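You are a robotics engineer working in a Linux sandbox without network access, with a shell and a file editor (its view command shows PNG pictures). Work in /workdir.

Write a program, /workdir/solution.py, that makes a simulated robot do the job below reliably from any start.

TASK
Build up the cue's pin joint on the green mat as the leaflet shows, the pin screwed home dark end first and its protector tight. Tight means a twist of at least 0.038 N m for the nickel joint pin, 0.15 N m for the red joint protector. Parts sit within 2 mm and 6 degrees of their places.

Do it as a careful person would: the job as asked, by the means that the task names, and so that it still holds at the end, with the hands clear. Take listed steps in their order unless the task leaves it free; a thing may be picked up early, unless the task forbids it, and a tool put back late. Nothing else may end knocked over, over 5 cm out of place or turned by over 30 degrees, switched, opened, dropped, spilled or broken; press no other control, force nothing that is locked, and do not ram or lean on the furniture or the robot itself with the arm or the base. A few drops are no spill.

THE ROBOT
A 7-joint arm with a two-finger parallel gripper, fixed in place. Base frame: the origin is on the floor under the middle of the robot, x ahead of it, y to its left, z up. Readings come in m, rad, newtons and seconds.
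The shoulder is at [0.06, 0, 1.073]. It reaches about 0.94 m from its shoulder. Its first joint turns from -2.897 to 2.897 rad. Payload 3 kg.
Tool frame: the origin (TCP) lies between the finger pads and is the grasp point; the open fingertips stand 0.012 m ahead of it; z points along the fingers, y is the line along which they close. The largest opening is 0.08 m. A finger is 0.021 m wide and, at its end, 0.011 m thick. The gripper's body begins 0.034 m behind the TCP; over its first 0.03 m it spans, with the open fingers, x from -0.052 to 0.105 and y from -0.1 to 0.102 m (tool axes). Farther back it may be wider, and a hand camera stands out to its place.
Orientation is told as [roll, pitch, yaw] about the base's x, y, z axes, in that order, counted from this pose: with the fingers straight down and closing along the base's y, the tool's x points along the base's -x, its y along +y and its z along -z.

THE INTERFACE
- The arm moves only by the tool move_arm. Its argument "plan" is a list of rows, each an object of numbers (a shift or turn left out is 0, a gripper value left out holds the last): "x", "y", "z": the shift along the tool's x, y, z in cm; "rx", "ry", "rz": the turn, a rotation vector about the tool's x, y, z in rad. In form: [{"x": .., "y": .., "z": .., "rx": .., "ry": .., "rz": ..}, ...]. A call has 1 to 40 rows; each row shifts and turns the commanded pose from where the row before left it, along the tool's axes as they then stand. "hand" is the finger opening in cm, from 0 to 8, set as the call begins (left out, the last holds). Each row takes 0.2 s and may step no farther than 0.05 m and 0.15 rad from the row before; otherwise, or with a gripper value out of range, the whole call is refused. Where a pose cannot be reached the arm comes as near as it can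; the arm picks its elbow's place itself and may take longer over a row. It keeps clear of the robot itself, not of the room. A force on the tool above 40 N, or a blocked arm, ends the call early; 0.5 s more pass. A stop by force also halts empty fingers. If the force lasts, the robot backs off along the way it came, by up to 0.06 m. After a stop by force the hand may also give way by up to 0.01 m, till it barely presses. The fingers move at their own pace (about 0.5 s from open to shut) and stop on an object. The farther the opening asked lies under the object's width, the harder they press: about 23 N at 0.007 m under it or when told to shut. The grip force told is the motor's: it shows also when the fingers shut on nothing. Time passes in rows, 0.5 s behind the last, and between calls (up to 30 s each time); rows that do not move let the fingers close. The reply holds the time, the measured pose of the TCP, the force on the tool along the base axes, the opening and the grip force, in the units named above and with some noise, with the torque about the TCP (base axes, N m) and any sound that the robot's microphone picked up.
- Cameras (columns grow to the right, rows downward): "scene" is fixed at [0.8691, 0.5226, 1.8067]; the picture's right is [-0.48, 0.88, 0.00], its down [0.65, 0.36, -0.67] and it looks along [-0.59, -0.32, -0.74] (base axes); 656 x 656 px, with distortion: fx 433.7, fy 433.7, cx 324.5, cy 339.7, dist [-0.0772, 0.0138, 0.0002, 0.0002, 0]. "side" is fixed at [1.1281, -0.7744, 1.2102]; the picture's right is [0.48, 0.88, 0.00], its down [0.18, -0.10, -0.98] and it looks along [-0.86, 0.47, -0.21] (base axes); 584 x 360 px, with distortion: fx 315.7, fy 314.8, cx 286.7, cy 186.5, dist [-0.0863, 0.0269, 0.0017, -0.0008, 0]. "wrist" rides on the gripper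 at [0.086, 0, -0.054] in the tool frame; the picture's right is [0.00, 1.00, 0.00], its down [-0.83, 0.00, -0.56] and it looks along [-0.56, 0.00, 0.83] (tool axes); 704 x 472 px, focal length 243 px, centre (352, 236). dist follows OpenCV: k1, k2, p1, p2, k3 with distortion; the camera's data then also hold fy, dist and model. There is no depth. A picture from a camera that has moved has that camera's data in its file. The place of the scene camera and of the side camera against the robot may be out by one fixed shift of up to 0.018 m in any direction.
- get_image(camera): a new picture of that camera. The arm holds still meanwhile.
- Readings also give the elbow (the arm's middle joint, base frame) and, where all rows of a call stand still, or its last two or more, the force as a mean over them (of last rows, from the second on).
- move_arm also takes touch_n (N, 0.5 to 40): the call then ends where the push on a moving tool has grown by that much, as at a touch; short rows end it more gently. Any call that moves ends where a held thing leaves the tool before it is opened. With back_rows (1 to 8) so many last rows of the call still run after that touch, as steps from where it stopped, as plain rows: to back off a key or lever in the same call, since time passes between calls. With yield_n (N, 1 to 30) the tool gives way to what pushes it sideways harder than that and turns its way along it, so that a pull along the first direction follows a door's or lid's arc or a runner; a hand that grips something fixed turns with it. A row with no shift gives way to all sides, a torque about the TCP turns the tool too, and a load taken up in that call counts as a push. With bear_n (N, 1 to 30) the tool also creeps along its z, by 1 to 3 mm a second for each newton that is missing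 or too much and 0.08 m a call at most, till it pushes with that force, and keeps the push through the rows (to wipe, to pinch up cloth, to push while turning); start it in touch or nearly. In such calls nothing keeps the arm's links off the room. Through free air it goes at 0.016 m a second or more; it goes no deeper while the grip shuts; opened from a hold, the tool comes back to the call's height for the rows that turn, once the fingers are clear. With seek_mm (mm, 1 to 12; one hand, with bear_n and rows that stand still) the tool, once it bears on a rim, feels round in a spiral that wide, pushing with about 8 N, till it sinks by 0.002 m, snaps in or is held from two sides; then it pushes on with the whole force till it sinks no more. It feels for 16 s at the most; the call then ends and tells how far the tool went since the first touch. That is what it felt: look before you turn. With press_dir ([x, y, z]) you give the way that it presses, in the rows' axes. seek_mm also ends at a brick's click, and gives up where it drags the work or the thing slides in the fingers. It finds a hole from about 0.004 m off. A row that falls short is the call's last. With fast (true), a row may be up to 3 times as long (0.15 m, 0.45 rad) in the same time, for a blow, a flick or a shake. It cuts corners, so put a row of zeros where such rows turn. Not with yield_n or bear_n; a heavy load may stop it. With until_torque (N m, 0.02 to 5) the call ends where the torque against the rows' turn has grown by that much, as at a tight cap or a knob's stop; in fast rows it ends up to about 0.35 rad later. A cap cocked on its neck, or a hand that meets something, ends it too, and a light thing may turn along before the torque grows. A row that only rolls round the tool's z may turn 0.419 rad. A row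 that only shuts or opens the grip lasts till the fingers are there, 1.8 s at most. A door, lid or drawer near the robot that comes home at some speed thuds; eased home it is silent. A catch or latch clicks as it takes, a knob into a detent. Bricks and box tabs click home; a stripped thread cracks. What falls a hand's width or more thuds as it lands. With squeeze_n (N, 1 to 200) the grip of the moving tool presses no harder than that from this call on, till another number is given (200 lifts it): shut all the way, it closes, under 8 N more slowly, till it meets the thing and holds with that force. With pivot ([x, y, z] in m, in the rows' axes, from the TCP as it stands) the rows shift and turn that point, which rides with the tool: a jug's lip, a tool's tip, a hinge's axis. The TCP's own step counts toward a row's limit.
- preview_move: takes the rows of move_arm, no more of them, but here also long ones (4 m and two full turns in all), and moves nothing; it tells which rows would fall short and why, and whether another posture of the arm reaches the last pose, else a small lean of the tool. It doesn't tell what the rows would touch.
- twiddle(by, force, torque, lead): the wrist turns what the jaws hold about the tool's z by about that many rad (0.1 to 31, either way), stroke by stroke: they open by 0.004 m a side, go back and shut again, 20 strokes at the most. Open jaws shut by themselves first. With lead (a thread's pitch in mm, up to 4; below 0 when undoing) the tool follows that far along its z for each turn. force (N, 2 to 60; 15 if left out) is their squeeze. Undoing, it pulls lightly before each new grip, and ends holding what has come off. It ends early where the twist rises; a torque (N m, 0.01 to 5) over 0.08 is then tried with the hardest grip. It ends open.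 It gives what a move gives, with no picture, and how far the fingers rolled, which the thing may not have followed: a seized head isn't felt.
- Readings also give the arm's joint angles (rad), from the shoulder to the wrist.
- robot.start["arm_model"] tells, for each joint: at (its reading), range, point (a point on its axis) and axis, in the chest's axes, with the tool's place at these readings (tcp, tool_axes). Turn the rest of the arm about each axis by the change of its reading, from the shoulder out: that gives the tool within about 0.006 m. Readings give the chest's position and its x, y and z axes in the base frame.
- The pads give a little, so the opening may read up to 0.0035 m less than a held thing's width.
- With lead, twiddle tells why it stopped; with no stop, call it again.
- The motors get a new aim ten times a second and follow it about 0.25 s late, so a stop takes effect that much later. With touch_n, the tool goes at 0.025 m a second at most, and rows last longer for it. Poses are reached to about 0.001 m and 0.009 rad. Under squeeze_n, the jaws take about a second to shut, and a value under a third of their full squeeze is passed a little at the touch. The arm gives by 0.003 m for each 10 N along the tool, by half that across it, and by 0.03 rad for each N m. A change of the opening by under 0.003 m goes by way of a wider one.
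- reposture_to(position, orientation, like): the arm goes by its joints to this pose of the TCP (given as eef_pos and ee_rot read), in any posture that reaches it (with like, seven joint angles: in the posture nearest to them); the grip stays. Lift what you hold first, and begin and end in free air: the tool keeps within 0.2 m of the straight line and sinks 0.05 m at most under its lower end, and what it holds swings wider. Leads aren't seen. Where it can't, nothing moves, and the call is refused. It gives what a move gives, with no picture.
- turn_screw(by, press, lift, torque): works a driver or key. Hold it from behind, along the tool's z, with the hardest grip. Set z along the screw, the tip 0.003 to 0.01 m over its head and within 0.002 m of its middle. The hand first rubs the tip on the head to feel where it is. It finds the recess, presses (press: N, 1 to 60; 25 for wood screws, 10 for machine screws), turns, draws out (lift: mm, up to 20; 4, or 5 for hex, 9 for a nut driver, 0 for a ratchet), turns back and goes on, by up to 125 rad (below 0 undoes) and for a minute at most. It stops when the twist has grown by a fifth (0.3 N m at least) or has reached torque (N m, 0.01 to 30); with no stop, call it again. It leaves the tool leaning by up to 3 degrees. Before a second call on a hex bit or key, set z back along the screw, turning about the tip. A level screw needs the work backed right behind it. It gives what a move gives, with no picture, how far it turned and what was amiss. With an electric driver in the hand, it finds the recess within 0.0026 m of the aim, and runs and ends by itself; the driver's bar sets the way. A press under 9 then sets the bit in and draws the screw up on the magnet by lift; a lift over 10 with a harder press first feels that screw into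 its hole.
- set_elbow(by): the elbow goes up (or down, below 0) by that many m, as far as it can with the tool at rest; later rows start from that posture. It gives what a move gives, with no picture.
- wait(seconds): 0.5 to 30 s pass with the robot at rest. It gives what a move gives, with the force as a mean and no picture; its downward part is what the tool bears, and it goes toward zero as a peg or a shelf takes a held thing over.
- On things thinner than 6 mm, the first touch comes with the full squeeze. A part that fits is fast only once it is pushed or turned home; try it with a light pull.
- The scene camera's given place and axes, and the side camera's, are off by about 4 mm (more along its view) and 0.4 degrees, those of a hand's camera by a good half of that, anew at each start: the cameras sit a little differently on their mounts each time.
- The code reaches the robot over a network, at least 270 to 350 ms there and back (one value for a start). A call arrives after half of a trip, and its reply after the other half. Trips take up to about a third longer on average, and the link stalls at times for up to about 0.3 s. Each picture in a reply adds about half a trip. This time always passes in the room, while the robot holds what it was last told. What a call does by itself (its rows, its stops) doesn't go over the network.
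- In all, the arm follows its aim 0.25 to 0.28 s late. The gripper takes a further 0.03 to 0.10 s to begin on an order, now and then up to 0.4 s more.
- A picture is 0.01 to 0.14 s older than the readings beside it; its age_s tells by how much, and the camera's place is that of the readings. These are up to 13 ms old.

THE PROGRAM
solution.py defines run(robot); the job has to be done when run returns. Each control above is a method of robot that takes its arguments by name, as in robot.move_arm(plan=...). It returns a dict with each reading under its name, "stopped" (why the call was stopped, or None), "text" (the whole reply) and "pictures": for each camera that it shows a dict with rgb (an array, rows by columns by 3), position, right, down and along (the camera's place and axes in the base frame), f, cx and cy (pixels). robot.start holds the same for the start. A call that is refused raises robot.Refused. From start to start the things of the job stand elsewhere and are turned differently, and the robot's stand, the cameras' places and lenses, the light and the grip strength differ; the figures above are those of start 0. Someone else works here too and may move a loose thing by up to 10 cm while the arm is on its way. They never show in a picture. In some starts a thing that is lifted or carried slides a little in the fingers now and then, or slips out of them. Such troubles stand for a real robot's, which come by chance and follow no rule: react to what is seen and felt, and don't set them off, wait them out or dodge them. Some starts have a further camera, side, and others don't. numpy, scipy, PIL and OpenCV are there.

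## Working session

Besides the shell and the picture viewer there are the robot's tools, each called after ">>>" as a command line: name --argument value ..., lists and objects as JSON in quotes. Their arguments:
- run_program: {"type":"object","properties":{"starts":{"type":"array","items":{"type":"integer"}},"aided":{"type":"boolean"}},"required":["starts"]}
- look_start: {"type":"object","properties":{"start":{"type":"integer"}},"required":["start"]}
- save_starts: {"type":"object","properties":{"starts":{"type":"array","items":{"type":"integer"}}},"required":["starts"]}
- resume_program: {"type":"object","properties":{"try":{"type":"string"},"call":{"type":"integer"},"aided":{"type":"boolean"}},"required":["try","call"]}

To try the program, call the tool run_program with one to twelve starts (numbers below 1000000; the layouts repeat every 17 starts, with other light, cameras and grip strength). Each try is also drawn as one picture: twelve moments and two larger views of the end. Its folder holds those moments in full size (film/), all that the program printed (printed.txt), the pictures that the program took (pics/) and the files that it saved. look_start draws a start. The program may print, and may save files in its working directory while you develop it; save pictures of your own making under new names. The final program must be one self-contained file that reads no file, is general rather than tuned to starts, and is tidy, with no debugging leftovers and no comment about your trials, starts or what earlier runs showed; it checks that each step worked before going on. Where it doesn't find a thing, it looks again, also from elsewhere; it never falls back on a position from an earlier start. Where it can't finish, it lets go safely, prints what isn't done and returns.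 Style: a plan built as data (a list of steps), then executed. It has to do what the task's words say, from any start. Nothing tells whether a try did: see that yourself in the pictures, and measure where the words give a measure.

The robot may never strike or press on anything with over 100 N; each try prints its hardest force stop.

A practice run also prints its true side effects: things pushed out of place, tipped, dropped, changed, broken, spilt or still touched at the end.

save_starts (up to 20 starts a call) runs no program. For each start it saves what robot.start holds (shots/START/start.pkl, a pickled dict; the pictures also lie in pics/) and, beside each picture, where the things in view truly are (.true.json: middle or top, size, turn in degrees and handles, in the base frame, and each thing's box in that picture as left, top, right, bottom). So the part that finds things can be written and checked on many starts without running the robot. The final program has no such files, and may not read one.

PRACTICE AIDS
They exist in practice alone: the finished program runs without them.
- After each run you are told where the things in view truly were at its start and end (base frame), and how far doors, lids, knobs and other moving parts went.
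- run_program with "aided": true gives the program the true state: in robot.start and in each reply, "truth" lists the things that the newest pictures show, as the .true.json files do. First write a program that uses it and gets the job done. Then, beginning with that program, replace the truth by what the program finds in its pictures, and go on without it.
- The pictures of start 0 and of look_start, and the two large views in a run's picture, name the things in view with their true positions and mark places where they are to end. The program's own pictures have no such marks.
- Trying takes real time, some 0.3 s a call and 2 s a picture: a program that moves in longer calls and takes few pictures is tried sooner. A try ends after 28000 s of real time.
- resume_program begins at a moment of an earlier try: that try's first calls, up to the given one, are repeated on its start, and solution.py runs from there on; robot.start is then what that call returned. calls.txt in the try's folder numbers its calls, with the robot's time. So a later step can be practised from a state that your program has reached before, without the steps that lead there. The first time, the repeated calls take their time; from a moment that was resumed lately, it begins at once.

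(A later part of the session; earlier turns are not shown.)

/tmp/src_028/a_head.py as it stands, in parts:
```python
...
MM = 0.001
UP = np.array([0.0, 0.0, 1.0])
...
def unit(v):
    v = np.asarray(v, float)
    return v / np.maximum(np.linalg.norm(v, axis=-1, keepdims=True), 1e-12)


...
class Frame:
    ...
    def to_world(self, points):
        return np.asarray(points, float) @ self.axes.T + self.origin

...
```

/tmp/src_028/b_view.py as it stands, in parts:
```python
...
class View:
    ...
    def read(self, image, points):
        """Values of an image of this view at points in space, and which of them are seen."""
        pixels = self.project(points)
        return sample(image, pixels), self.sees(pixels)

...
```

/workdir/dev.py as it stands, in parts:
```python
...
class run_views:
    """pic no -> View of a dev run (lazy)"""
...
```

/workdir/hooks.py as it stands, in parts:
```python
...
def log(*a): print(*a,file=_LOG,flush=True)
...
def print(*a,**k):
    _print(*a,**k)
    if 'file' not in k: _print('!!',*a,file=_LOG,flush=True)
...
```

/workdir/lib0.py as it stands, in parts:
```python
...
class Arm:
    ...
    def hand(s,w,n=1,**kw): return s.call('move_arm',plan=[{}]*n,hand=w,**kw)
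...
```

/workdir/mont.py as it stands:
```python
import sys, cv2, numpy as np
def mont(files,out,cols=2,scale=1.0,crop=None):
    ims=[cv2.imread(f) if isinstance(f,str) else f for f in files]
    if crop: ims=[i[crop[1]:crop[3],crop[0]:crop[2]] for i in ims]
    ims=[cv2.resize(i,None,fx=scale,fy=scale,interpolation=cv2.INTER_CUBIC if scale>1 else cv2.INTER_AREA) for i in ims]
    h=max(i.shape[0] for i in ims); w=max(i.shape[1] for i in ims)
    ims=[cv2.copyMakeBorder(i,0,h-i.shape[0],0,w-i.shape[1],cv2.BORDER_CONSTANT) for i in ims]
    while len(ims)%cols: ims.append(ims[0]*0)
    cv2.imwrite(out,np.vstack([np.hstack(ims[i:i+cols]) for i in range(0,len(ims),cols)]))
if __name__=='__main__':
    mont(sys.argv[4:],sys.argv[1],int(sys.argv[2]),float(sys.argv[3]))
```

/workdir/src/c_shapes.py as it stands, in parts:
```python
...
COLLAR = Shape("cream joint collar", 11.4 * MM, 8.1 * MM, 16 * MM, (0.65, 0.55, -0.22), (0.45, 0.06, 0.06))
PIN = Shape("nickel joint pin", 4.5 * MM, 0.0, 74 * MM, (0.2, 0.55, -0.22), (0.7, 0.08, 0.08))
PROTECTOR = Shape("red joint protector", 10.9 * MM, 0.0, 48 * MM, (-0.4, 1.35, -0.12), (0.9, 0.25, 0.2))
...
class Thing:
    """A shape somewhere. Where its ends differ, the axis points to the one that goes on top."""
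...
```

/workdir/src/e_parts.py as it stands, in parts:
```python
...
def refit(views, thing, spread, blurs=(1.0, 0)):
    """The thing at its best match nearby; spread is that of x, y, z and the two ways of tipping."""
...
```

View /workdir/v/held.png

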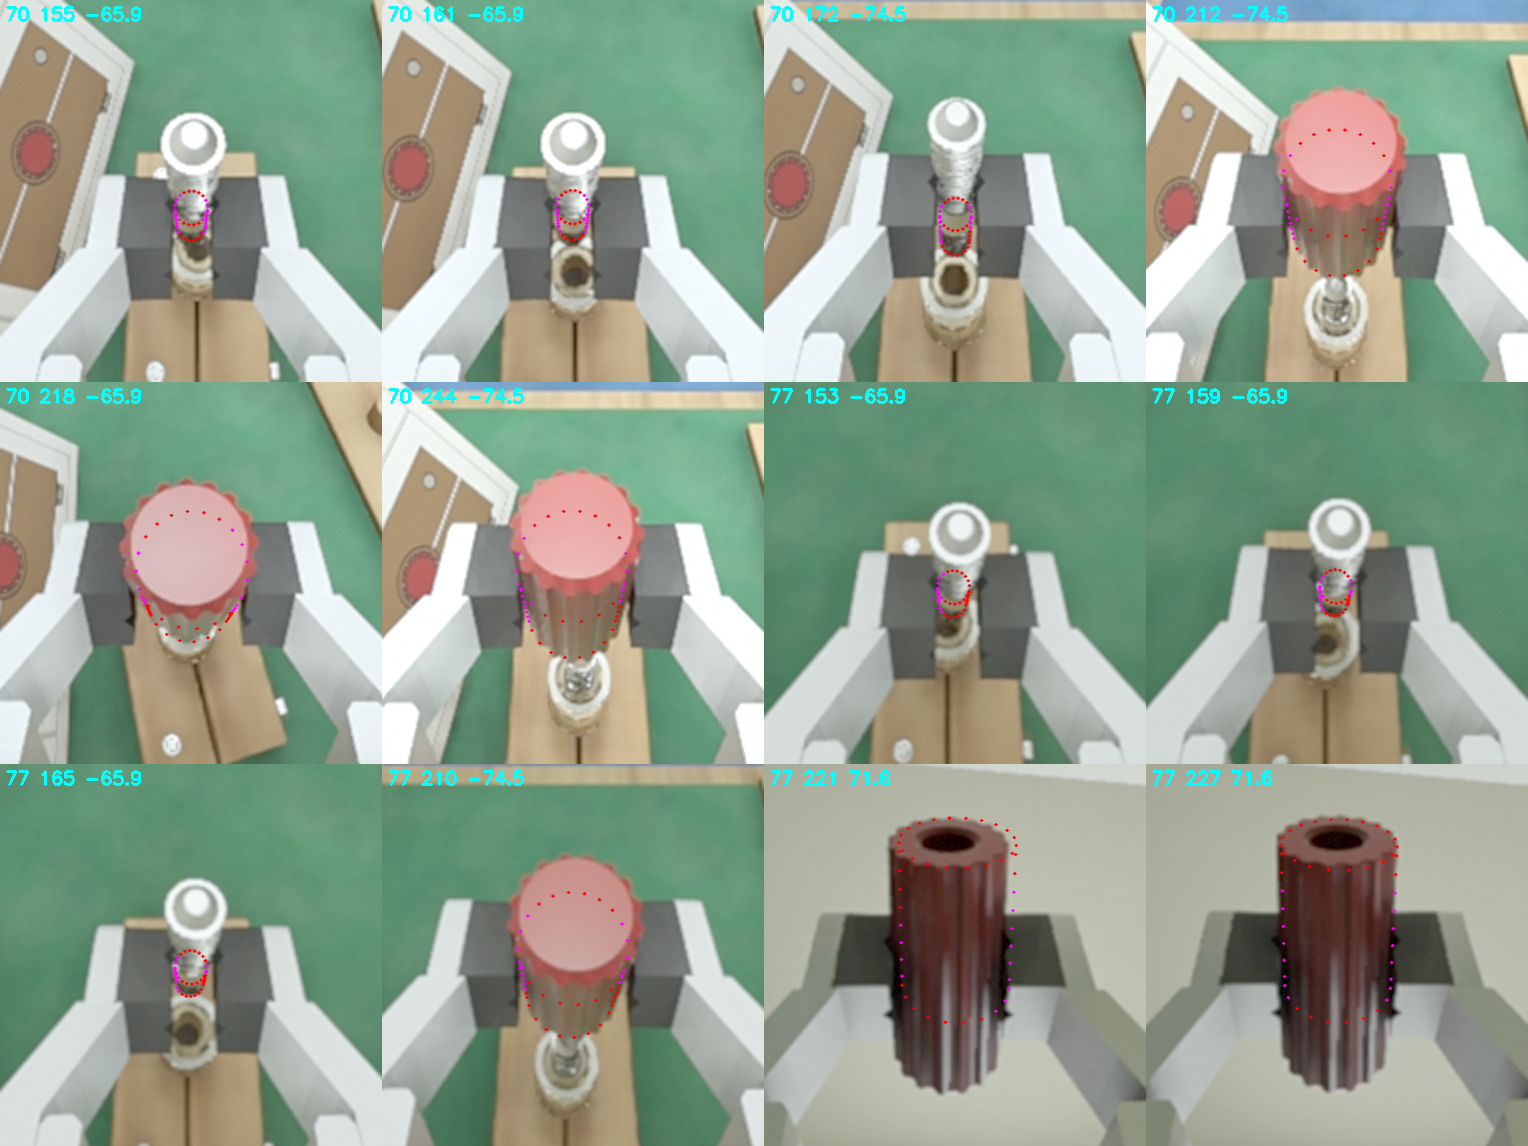

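```bash
cd /workdir && cat > /tmp/hv2.py <<'EOF'
exec(open('/workdir/dev.py').read())
import re
vec=lambda l,k=0:np.array(re.findall(r'\[(.*?)\]',l)[k].split(),float)*MM
E=[]
for run in sorted(glob.glob('runs/0[23][0-9]_start*')):
    if int(run[5:8])<26: continue
    try: V=run_views(run); L=open(run+'/log.txt').read().split('\n')
    except Exception: continue
    prior=None
    for i,l in enumerate(L):
        if l.startswith('  HELD') and 'ONE' not in L[i-1]: prior=vec(l)
        if 'TRUE in hand' in l and abs(float(L[i-1].split()[-1]))>40:
            k=int(L[i-2].split()[2]); v=V[k]; c=vec(l); sh=PIN if 'pin' in L[i-2] else PROTECTOR if 'red' in L[i-2] else COLLAR
            true=v.hand.to_world(c*[1,0,1]); ex=Thing(sh,v.hand.to_world(prior),UP); x=unit(v.hand.axes[:,2]*[1,1,0]); row=[]
            def err(p): return [(p-true)@x*1000,(p-true)[2]*1000]
            row+=err(ex.centre); row+=err(v.hand.to_world(vec(L[i-1])))
            for dz in (0,1.5):
                s=refit([v],ex,np.array([1.5,1.5,dz,0,0])*MM,blurs=(1.5,.7,0)); row+=err(s.centre)
            ray=unit(ex.centre-v.camera.origin); d=s.centre-ex.centre; row+=err(ex.centre+d-ray*(ray@d))
            print(run[5:],k,sh.name[:3],L[i-1].split()[-1],' | '.join('%5.1f %5.1f'%tuple(row[j:j+2]) for j in range(0,len(row),2)),'sc %.2f'%s.score); E.append(row)
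print(np.sqrt((np.array(E)**2).mean(0)))
EOF
python /tmp/hv2.py
```

```text
027_start34 62 red -65.9   0.5  -0.6 |   2.9   5.6 |  -0.4  -0.6 |   0.6  -4.2 |  -0.1  -0.7 sc 0.51
027_start38 55 cre -65.9   0.5  -0.1 |   0.6   1.6 |   1.0  -0.1 |   1.2  -1.3 |   0.9  -0.0 sc 0.76
028_start53 107 nic -74.5   0.5  -1.7 |  -0.4  -1.8 |  -1.0  -1.7 |   1.0  -5.1 |  -0.2  -1.9 sc 0.71
028_start60 102 red 63.0   0.2  -1.4 |  -1.3   0.0 |   0.9  -1.4 |   4.2   1.8 |  -0.2  -0.7 sc 0.76
029_start73 90 nic -74.5  -0.9  -1.2 |  -2.7  -1.2 |  -3.1  -1.2 |  -3.7  -0.1 |  -2.9  -2.0 sc 0.74
030_start70 155 nic -65.9  -0.2  -2.1 |  -7.9  -2.2 |  -1.1  -2.1 |  -2.7   1.7 |  -1.7  -2.5 sc 0.73
030_start70 161 nic -65.9  -0.6  -1.1 | -12.2  -3.0 |  -1.1  -1.1 |  -0.1  -4.7 |  -0.9  -1.2 sc 0.70
030_start70 172 nic -74.5  -0.0   0.2 |  -1.6   0.1 |  -2.5   0.2 |  -2.4   0.0 |  -2.2  -0.6 sc 0.66
030_start70 212 red -74.5  -2.9   3.4 |  -0.5  16.9 |  -4.3   3.4 |   0.8  -3.4 |  -1.7   3.8 sc 0.60
030_start70 218 red -65.9   1.0  -1.0 |   2.9   7.0 |  -0.2  -1.0 |   0.9  -4.1 |   0.3  -1.1 sc 0.48
030_start70 244 red -74.5  -0.4  -0.5 |   0.1  -0.5 |  -0.6  -0.5 |   0.5  -3.1 |  -0.4  -0.5 sc 0.57
030_start77 153 nic -65.9  -0.4  -0.0 |  -7.7  -0.1 |  -1.1  -0.0 |  -0.3  -2.7 |  -0.9  -0.1 sc 0.66
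030_start77 159 nic -65.9   0.6   0.8 | -11.3  -1.1 |  -1.1   0.8 |   0.5  -2.2 |  -0.1   0.7 sc 0.69
030_start77 165 nic -65.9   0.8   0.8 | -13.5   1.0 |  -0.8   0.8 |   1.1  -3.1 |   0.3   0.7 sc 0.72
030_start77 210 red -74.5  -0.5   2.3 |   2.7  10.0 |  -2.3   2.3 |  -0.2  -2.5 |  -1.6   2.0 sc 0.49
030_start77 221 red 71.6   0.7   1.9 |   3.8   1.9 |   4.1   1.9 |   4.3   2.0 |   2.0   0.2 sc 0.67
030_start77 227 red 71.6  -0.1   0.8 |  -0.9  -1.1 |   3.3   0.8 |   3.5   0.9 |   1.2  -0.9 sc 0.67
030_start80 95 cre -65.9  -0.7  -1.0 |  -1.0  -1.0 |  -0.8  -1.0 |  -0.7  -1.3 |  -0.8  -1.0 sc 0.64
030_start80 114 nic -74.5   0.9   0.3 |  -0.6   0.3 |  -1.4   0.3 |   0.5  -1.6 |  -0.1  -0.1 sc 0.59
030_start80 138 red -74.5  -0.3   0.3 |  -1.0   0.3 |  -2.0   0.3 |  -0.2  -3.3 |  -1.3  -0.1 sc 0.57
[0.86 1.37 5.63 4.98 2.05 1.37 2.03 2.83 1.28 1.41]
```

```bash
cd /workdir && ls && wc -l src/*.py && cat src/a_head.py src/b_view.py src/c_shapes.py
```

```text
build.py
data
dev.py
dev_collect.py
drop.py
drop2.py
exp1.py
exp2.py
exp3.py
geo.py
hooks.py
leaflets.pkl
lib0.py
mont.py
mount.pkl
pics
poses.pkl
runs
shots
solution.py
src
start0
stations.pkl
sub.py
summ.py
v
  102 src/a_head.py
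  171 src/b_view.py
  141 src/c_shapes.py
  141 src/d_scene.py
  201 src/e_parts.py
  203 src/f_arm.py
  188 src/g_grasp.py
  535 src/h_job.py
 1682 total
"""Build the cue's pin joint on the green mat.

The hand camera is calibrated against the mat's outline, the parts are found by
fitting their shapes to the edges in several pictures, and each is then put on
the cue by touch, in the leaflet's order.
"""
from dataclasses import dataclass, replace
from itertools import product

import cv2
import numpy as np
from scipy.spatial.transform import Rotation

MM = 0.001
UP = np.array([0.0, 0.0, 1.0])
FINGERS_DOWN = np.diag([-1.0, 1.0, -1.0])


class Trouble(Exception):
    """A step went wrong in a way that another attempt may mend."""


class GiveUp(Exception):
    """The job cannot be carried on."""


# --------------------------------------------------------------------------
# Geometry
# --------------------------------------------------------------------------

def unit(v):
    v = np.asarray(v, float)
    return v / np.maximum(np.linalg.norm(v, axis=-1, keepdims=True), 1e-12)


def turn(rotvec):
    return Rotation.from_rotvec(rotvec).as_matrix()


def rotation_between(axes, other):
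    """The rotation vector, in the first axes, that turns them into the other."""
    return Rotation.from_matrix(axes.T @ other).as_rotvec()


def heading(angle):
    return np.array([np.cos(angle), np.sin(angle), 0.0])


def wrap(angle):
    return (angle + np.pi) % (2 * np.pi) - np.pi


def tilt_of(axis):
    """Angle between an axis, taken either way round, and the vertical."""
    return float(np.arccos(min(1.0, abs(axis[2]))))


def across(axis):
    """Two unit vectors square to each axis and to one another."""
    helper = np.where(np.abs(axis[..., 2:]) < 0.9, UP, [1.0, 0.0, 0.0])
    first = unit(np.cross(helper, axis))
    return first, np.cross(axis, first)


def hand_axes(yaw, lean=0.0):
    """Tool axes with the camera looking toward yaw and the fingers leaning that way."""
    return turn(yaw * UP) @ FINGERS_DOWN @ turn([0.0, -lean, 0.0])


@dataclass
class Frame:
    """A place and three axes (the columns of axes)."""
    origin: np.ndarray
    axes: np.ndarray

    def to_world(self, points):
        return np.asarray(points, float) @ self.axes.T + self.origin

    def to_local(self, points):
        return (np.asarray(points, float) - self.origin) @ self.axes

    def compose(self, inner):
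        return Frame(self.to_world(inner.origin), self.axes @ inner.axes)

    def inverse(self):
        return Frame(-self.origin @ self.axes, self.axes.T)

    def shifted(self, by):
        return Frame(self.origin + by, self.axes)

    def at_height(self, height):
        return Frame(np.append(self.origin[:2], height), self.axes)

    @property
    def yaw(self):
        return float(np.arctan2(-self.axes[0, 1], self.axes[1, 1]))


def level_frame(origin, yaw):
    return Frame(np.asarray(origin, float), turn(yaw * UP))


# --------------------------------------------------------------------------
# Pictures
# --------------------------------------------------------------------------

def sample(image, pixels, method=cv2.INTER_LINEAR):
    """Values of an image at an array of (column, row) positions."""
    flat = np.asarray(pixels, np.float32).reshape(-1, 2)
    count = len(flat)
    flat = np.pad(flat, ((0, 512 - count % 512), (0, 0))).reshape(-1, 512, 2)
    values = cv2.remap(image, flat, None, method, borderMode=cv2.BORDER_REPLICATE)
    values = values.reshape(-1, *image.shape[2:])[:count]
    return values.reshape(np.shape(pixels)[:-1] + image.shape[2:])


def tones(rgb):
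    """Logarithmic brightness and two colour differences, which shade leaves alone."""
    r, g, b = np.moveaxis(np.log(rgb + 14.0), -1, 0)
    return np.stack([(r + g + b) / 3, r - g, g - b], -1).astype(np.float32)


def grain(tone):
    """Products (xx, yy, xy) of the tone's gradient, evened out in strength."""
    products = np.zeros(tone.shape, np.float32)
    for channel in np.moveaxis(tone, -1, 0):
        dx, dy = (cv2.Scharr(channel, -1, *order, scale=0.1) for order in ((1, 0), (0, 1)))
        for index, (first, second) in enumerate(((dx, dx), (dy, dy), (dx, dy))):
            products[..., index] += first * second
    size = np.sqrt(products[..., :1] + products[..., 1:2]) + 1e-6
    products /= size * (size + 0.25)
    return products


def camera_of(picture):
    axes = np.column_stack([picture["right"], picture["down"], picture["along"]])
    return Frame(np.array(picture["position"], float), Rotation.from_matrix(axes).as_matrix())


class View:
    """A picture together with its camera."""

    def __init__(self, picture, camera=None):
        self.tone = tones(cv2.GaussianBlur(np.asarray(picture["rgb"], np.float32)[..., :3], (0, 0), 0.55))
        self.camera = camera or camera_of(picture)
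        self.focal = np.array([picture["f"], picture.get("fy") or picture["f"]])
        self.centre = np.array([picture["cx"], picture["cy"]]) - 0.5
        self.distortion = picture.get("dist")
        self.clear = np.zeros(self.tone.shape[:2], np.uint8)
        self.clear[3:-3, 3:-3] = 1
        self.grains, self.likeness = {}, {}
        self.green = np.clip((-self.tone[..., 1] - 0.15) / 0.15, 0, 1) * (self.tone[..., 2] > 0.08)

    def balance(self, mat_tone):
        """Take the mat's tone as the origin of all tones."""
        self.tone = self.tone - np.float32(mat_tone)
        self.likeness = {}

    def like(self, shape):
        """Image of how well each pixel's tone suits a shape, 0 to 1."""
        if shape not in self.likeness:
            off = (self.tone - np.float32(shape.tone)) / np.float32(shape.spread)
            self.likeness = dict(list(self.likeness.items())[-2:])
            self.likeness[shape] = np.exp(-0.5 * np.einsum("ijk,ijk->ij", off, off))
        return self.likeness[shape]

    def grain_at(self, pixels, blur):
        """The blurred grain at pixels. It is kept in bytes, and at twice the picture's size while sharp."""
        if not self.grains:
            products = grain(cv2.resize(self.tone, None, fx=2, fy=2, interpolation=cv2.INTER_CUBIC))
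            products[..., 2] += 0.5
            self.grains[0] = cv2.convertScaleAbs(products, alpha=250)
        if blur not in self.grains:
            blurred = cv2.GaussianBlur(self.grains[0], (0, 0), 2 * blur)
            self.grains[blur] = cv2.resize(blurred, None, fx=0.5, fy=0.5, interpolation=cv2.INTER_AREA)
        return sample(self.grains[blur], pixels if blur else 2 * pixels + 0.5) / 250 - [0, 0, 0.5]

    def pixels(self, local):
        """Picture positions of points given in the camera's axes."""
        flat = local[..., :2] / np.maximum(local[..., 2:], 1e-3)
        if self.distortion is not None:
            k1, k2, _, _, k3 = self.distortion
            r2 = np.minimum(np.sum(flat * flat, -1, keepdims=True), 2.0)
            flat = flat * (1 + r2 * (k1 + r2 * (k2 + r2 * k3)))
        return np.clip(flat * self.focal + self.centre, -9999, 9999)

    def project(self, points):
        return self.pixels(self.camera.to_local(points))

    def hide(self, corners):
        """Mark what lies behind a convex body as not seen."""
        hull = cv2.convexHull(np.round(self.project(corners)).astype(np.int32))
        cv2.fillConvexPoly(self.clear, hull, 0)
        cv2.polylines(self.clear, [hull], True, 0, 3)

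    def sees(self, pixels):
        return sample(self.clear, pixels, cv2.INTER_NEAREST) > 0

    def read(self, image, points):
        """Values of an image of this view at points in space, and which of them are seen."""
        pixels = self.project(points)
        return sample(image, pixels), self.sees(pixels)

    def edge_support(self, edges, blur):
        """How much of the edges shows in the picture, running the same way, and their length, in pixels."""
        points, steps = edges
        pixels = self.project(points)
        dx, dy = np.moveaxis(10 * (self.project(points + 0.1 * steps) - pixels), -1, 0)
        length, seen = np.hypot(dx, dy) + 1e-9, self.sees(pixels)
        xx, yy, xy = np.moveaxis(self.grain_at(pixels, blur), -1, 0)
        shown = (xx * dy * dy + yy * dx * dx - 2 * xy * dx * dy) / length
        return np.sum(seen * shown, -1), np.sum(seen * length, -1)


def edge_score(views, edges_for, blur):
    """Share, up to 1, of a shape's edges that the views bear out."""
    shown, length = np.sum([view.edge_support(edges_for(view), blur) for view in views], 0)
    return shown / (length + 5.0)


def contrast(views, image_of, region_for):
    """Mean of an image at the inner points of a region less that at the outer ones, where seen."""
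    sums = 0.0
    for view in views:
        readings = [view.read(image_of(view), points) for points in region_for(view)]
        sums = sums + np.array([[(value * seen).mean(-1), seen.mean(-1)] for value, seen in readings])
    (inside, inside_seen), (outside, outside_seen) = sums
    return inside / (inside_seen + 0.3) - outside / (outside_seen + 0.01)


def search(score, start, spread, rounds=8, count=120):
    """Climb a score by drawing guesses ever closer about the best ones."""
    random = np.random.default_rng(0)
    spread = np.asarray(spread, float)
    mean, shape = np.zeros(len(spread)), np.eye(len(spread))
    for _ in range(rounds):
        draws = mean + random.standard_normal((count, len(spread))) @ np.linalg.cholesky(shape).T
        draws[0] = mean
        best = draws[np.argsort(-score(start + draws * spread))[:count // 8]]
        shape = 0.8 * (best - mean).T @ (best - mean) / len(best) + 0.1 * shape
        mean = best.mean(0)
    found = start + mean * spread
    return found, float(score(found[None])[0])


def fit_edges(views, edges_at, start, spread):
    """Parameters at which edges_at(parameters, view) best meets the views, and the score."""
    found, spread = np.asarray(start, float), np.asarray(spread, float)
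    for blur, share in ((1.2, 1.0), (0, 0.3)):
        found, score = search(lambda guesses: edge_score(views, lambda view: edges_at(guesses, view), blur),
                              found, spread * share)
    return found, score


def straight_edges(segments, spacing):
    """Points along line segments, each with the step that it stands for."""
    points, steps = [], []
    for start, end in np.asarray(segments, float):
        count = max(2, int(np.linalg.norm(end - start) / spacing))
        points.append(start + np.outer((np.arange(count) + 0.5) / count, end - start))
        steps.append(np.tile((end - start) / count, (count, 1)))
    return np.concatenate(points), np.concatenate(steps)


def placed(points, poses):
    """Points of a level thing at each of several poses (x, y, z, yaw)."""
    return points @ turn(poses[:, 3:4] * UP).transpose(0, 2, 1) + poses[:, None, :3]


def placed_edges(edges, poses):
    return placed(edges[0], poses), placed(edges[1], poses * [0, 0, 0, 1])


# --------------------------------------------------------------------------
# Round things
# --------------------------------------------------------------------------

@dataclass(frozen=True)
class Shape:
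    """A tube, or a rod where the bore is 0, with its tone against the mat's and the spread of it."""
    name: str
    radius: float
    bore: float
    length: float
    tone: tuple = ()
    spread: tuple = ()

    @property
    def thin(self):
        return self.length < self.radius


BLACK = Shape("black joint ring", 11.2 * MM, 8.4 * MM, 4 * MM, (-0.3, 0.48, -0.24), (0.45, 0.12, 0.08))
PURPLE = Shape("purple stitch ring", 11.3 * MM, 8.3 * MM, 6 * MM, (0.2, 0.69, -0.34), (0.7, 0.10, 0.07))
BRASS = Shape("brass joint ring", 11.3 * MM, 8.3 * MM, 4 * MM, (0.5, 0.57, -0.03), (0.7, 0.06, 0.09))
COLLAR = Shape("cream joint collar", 11.4 * MM, 8.1 * MM, 16 * MM, (0.65, 0.55, -0.22), (0.45, 0.06, 0.06))
PIN = Shape("nickel joint pin", 4.5 * MM, 0.0, 74 * MM, (0.2, 0.55, -0.22), (0.7, 0.08, 0.08))
PROTECTOR = Shape("red joint protector", 10.9 * MM, 0.0, 48 * MM, (-0.4, 1.35, -0.12), (0.9, 0.25, 0.2))
TENON = Shape("tenon", 7.8 * MM, 4.8 * MM, 30 * MM)
SHAFT = Shape("shaft", 11 * MM, 0.0, 24.7 * MM)
PEG = Shape("peg", 10 * MM, 0.0, 2 * 21 * MM)
HOLDER = Shape("pin holder", 10 * MM, 0.0, 2 * 30 * MM)
WOOD = Shape("wood", 0.0, 0.0, 0.0, (0.4, 0.73, 0.0), (0.5, 0.08, 0.09))
SCREWED = PIN, PROTECTOR

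# What the hand camera makes out of a part in the fingers, from its foot up.
CLOSE_UP = {ring: replace(ring, radius=10.9 * MM, bore=8.85 * MM) for ring in (BLACK, PURPLE, BRASS)}
CLOSE_UP[COLLAR] = replace(COLLAR, radius=10.95 * MM, bore=8.6 * MM)
CLOSE_UP[PIN] = Shape("pin's dark end", 3.9 * MM, 0.0, 22 * MM, (-0.7, 0.65, -0.18), (0.45, 0.2, 0.15))
CLOSE_UP[PROTECTOR] = replace(PROTECTOR, radius=10.4 * MM, length=30 * MM)


@dataclass
class Thing:
    """A shape somewhere. Where its ends differ, the axis points to the one that goes on top."""
    shape: Shape
    centre: np.ndarray
    axis: np.ndarray
    score: float = 0.0

    @property
    def foot(self):
        return self.centre - self.axis * self.shape.length / 2

    @property
    def lying(self):
        return tilt_of(self.axis) > 1.0

    def contains(self, point):
        """Whether a point lies well within the outer wall."""
        core = max(0.0, self.shape.length / 2 - 6 * MM)
        nearest = self.centre + self.axis * np.clip((point - self.centre) @ self.axis, -core, core)
        return np.linalg.norm(point - nearest) < 9 * MM

    def reshaped(self, shape):
        """Another shape on the same foot."""
        return replace(self, shape=shape, centre=self.foot + self.axis * shape.length / 2)

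    def out_of(self, frame):
        return replace(self, centre=frame.to_world(self.centre), axis=frame.axes @ self.axis)

    def within(self, frame):
        return self.out_of(frame.inverse())

    def skin(self, spacing=4 * MM):
        """Points on the outer wall."""
        radius, length = self.shape.radius, self.shape.length
        angles = np.linspace(0, 2 * np.pi, int(2 * np.pi * radius / spacing) + 1, endpoint=False)
        first, second = across(self.axis)
        rim = radius * (np.outer(np.cos(angles), first) + np.outer(np.sin(angles), second))
        levels = np.linspace(-length / 2, length / 2, int(length / spacing) + 2)
        return (self.centre + rim + levels[:, None, None] * self.axis).reshape(-1, 3)


def facing(centres, axes, eye):
    """For each tube: its axis and its radius toward the eye, a third direction, the eye's offsets."""
    ray = eye - centres
    height = np.sum(ray * axes, -1, keepdims=True)
    toward = ray - height * axes + 1e-7
    axes = axes * np.where(height < 0, -1.0, 1.0)
    distance = np.linalg.norm(toward, axis=-1, keepdims=True)
    toward = toward / distance
    return axes[:, None], toward[:, None], np.cross(axes, toward)[:, None], np.abs(height), distance


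def tube_edges(shape, centres, axes, eye):
    """Rims and outlines of tubes as seen from the eye; a hidden point gets no step."""
    up, toward, side, height, distance = facing(centres, axes, eye)
    half, count = shape.length / 2, 20
    angles = (np.arange(count) + 0.5) * 2 * np.pi / count
    cos, sin = np.cos(angles), np.sin(angles)
    outward = cos[:, None] * toward + sin[:, None] * side
    around = (cos[:, None] * side - sin[:, None] * toward) * 2 * np.pi / count
    front = cos > shape.radius / distance
    face = (height > half) & (cos > -2)
    rims = [(shape.radius, half, front | face), (shape.radius, -half, front)]
    if shape.bore:
        slant = distance / np.maximum(height, 1e-4)
        rims += [(shape.bore, half, face), (shape.bore, -half, cos < -slant * half / shape.bore)]
    points = [centres[:, None] + level * up + radius * outward for radius, level, _ in rims]
    steps = [radius * around * seen[..., None] for radius, _, seen in rims]
    count = int(shape.length / (4 * MM)) + 1
    levels = ((np.arange(count) + 0.5) / count - 0.5)[:, None] * shape.length
    graze = np.minimum(shape.radius / distance, 1.0)[..., None]
    for way in (-1, 1):
        flank = shape.radius * (graze * toward + way * np.sqrt(1 - graze ** 2) * side)
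        points.append(centres[:, None] + flank + levels * up)
        steps.append(np.repeat(up * shape.length / count, count, 1))
    return np.concatenate(points, 1), np.concatenate(steps, 1)


def tube_region(shape, centres, axes, eye):
    """Points that must show the tubes' own colour, and points just outside their outline."""
    up, toward, side, _, _ = facing(centres, axes, eye)
    angles = (np.arange(16) + 0.5) * np.pi / 8
    cos, sin = np.cos(angles)[:, None], np.sin(angles)[:, None]
    outward = cos * toward + sin * side
    half = shape.length / 2
    scatter = np.sin(np.arange(16) * 2.4)[:, None]
    wall = (shape.radius + shape.bore) / 2
    body = wall * outward + up * (half - 1 * MM) * (scatter if half > 5 * MM else 1.0)
    halo = (shape.radius + 3 * MM) * outward - np.sign(cos) * (half + 2 * MM) * up
    if half > 5 * MM:
        halo = np.concatenate([halo, (shape.radius + 3 * MM) * np.sign(sin) * side + scatter * half * up], 1)
    return centres[:, None] + body, centres[:, None] + halo


def varied(thing, changes):
    """Centres and axes of a thing shifted (x, y, z) and tipped (two ways) by each change."""
    first, second = across(thing.axis)
    axes = thing.axis + changes[:, 3:4] * first + changes[:, 4:5] * second
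    return thing.centre + changes[:, :3], unit(axes)
```

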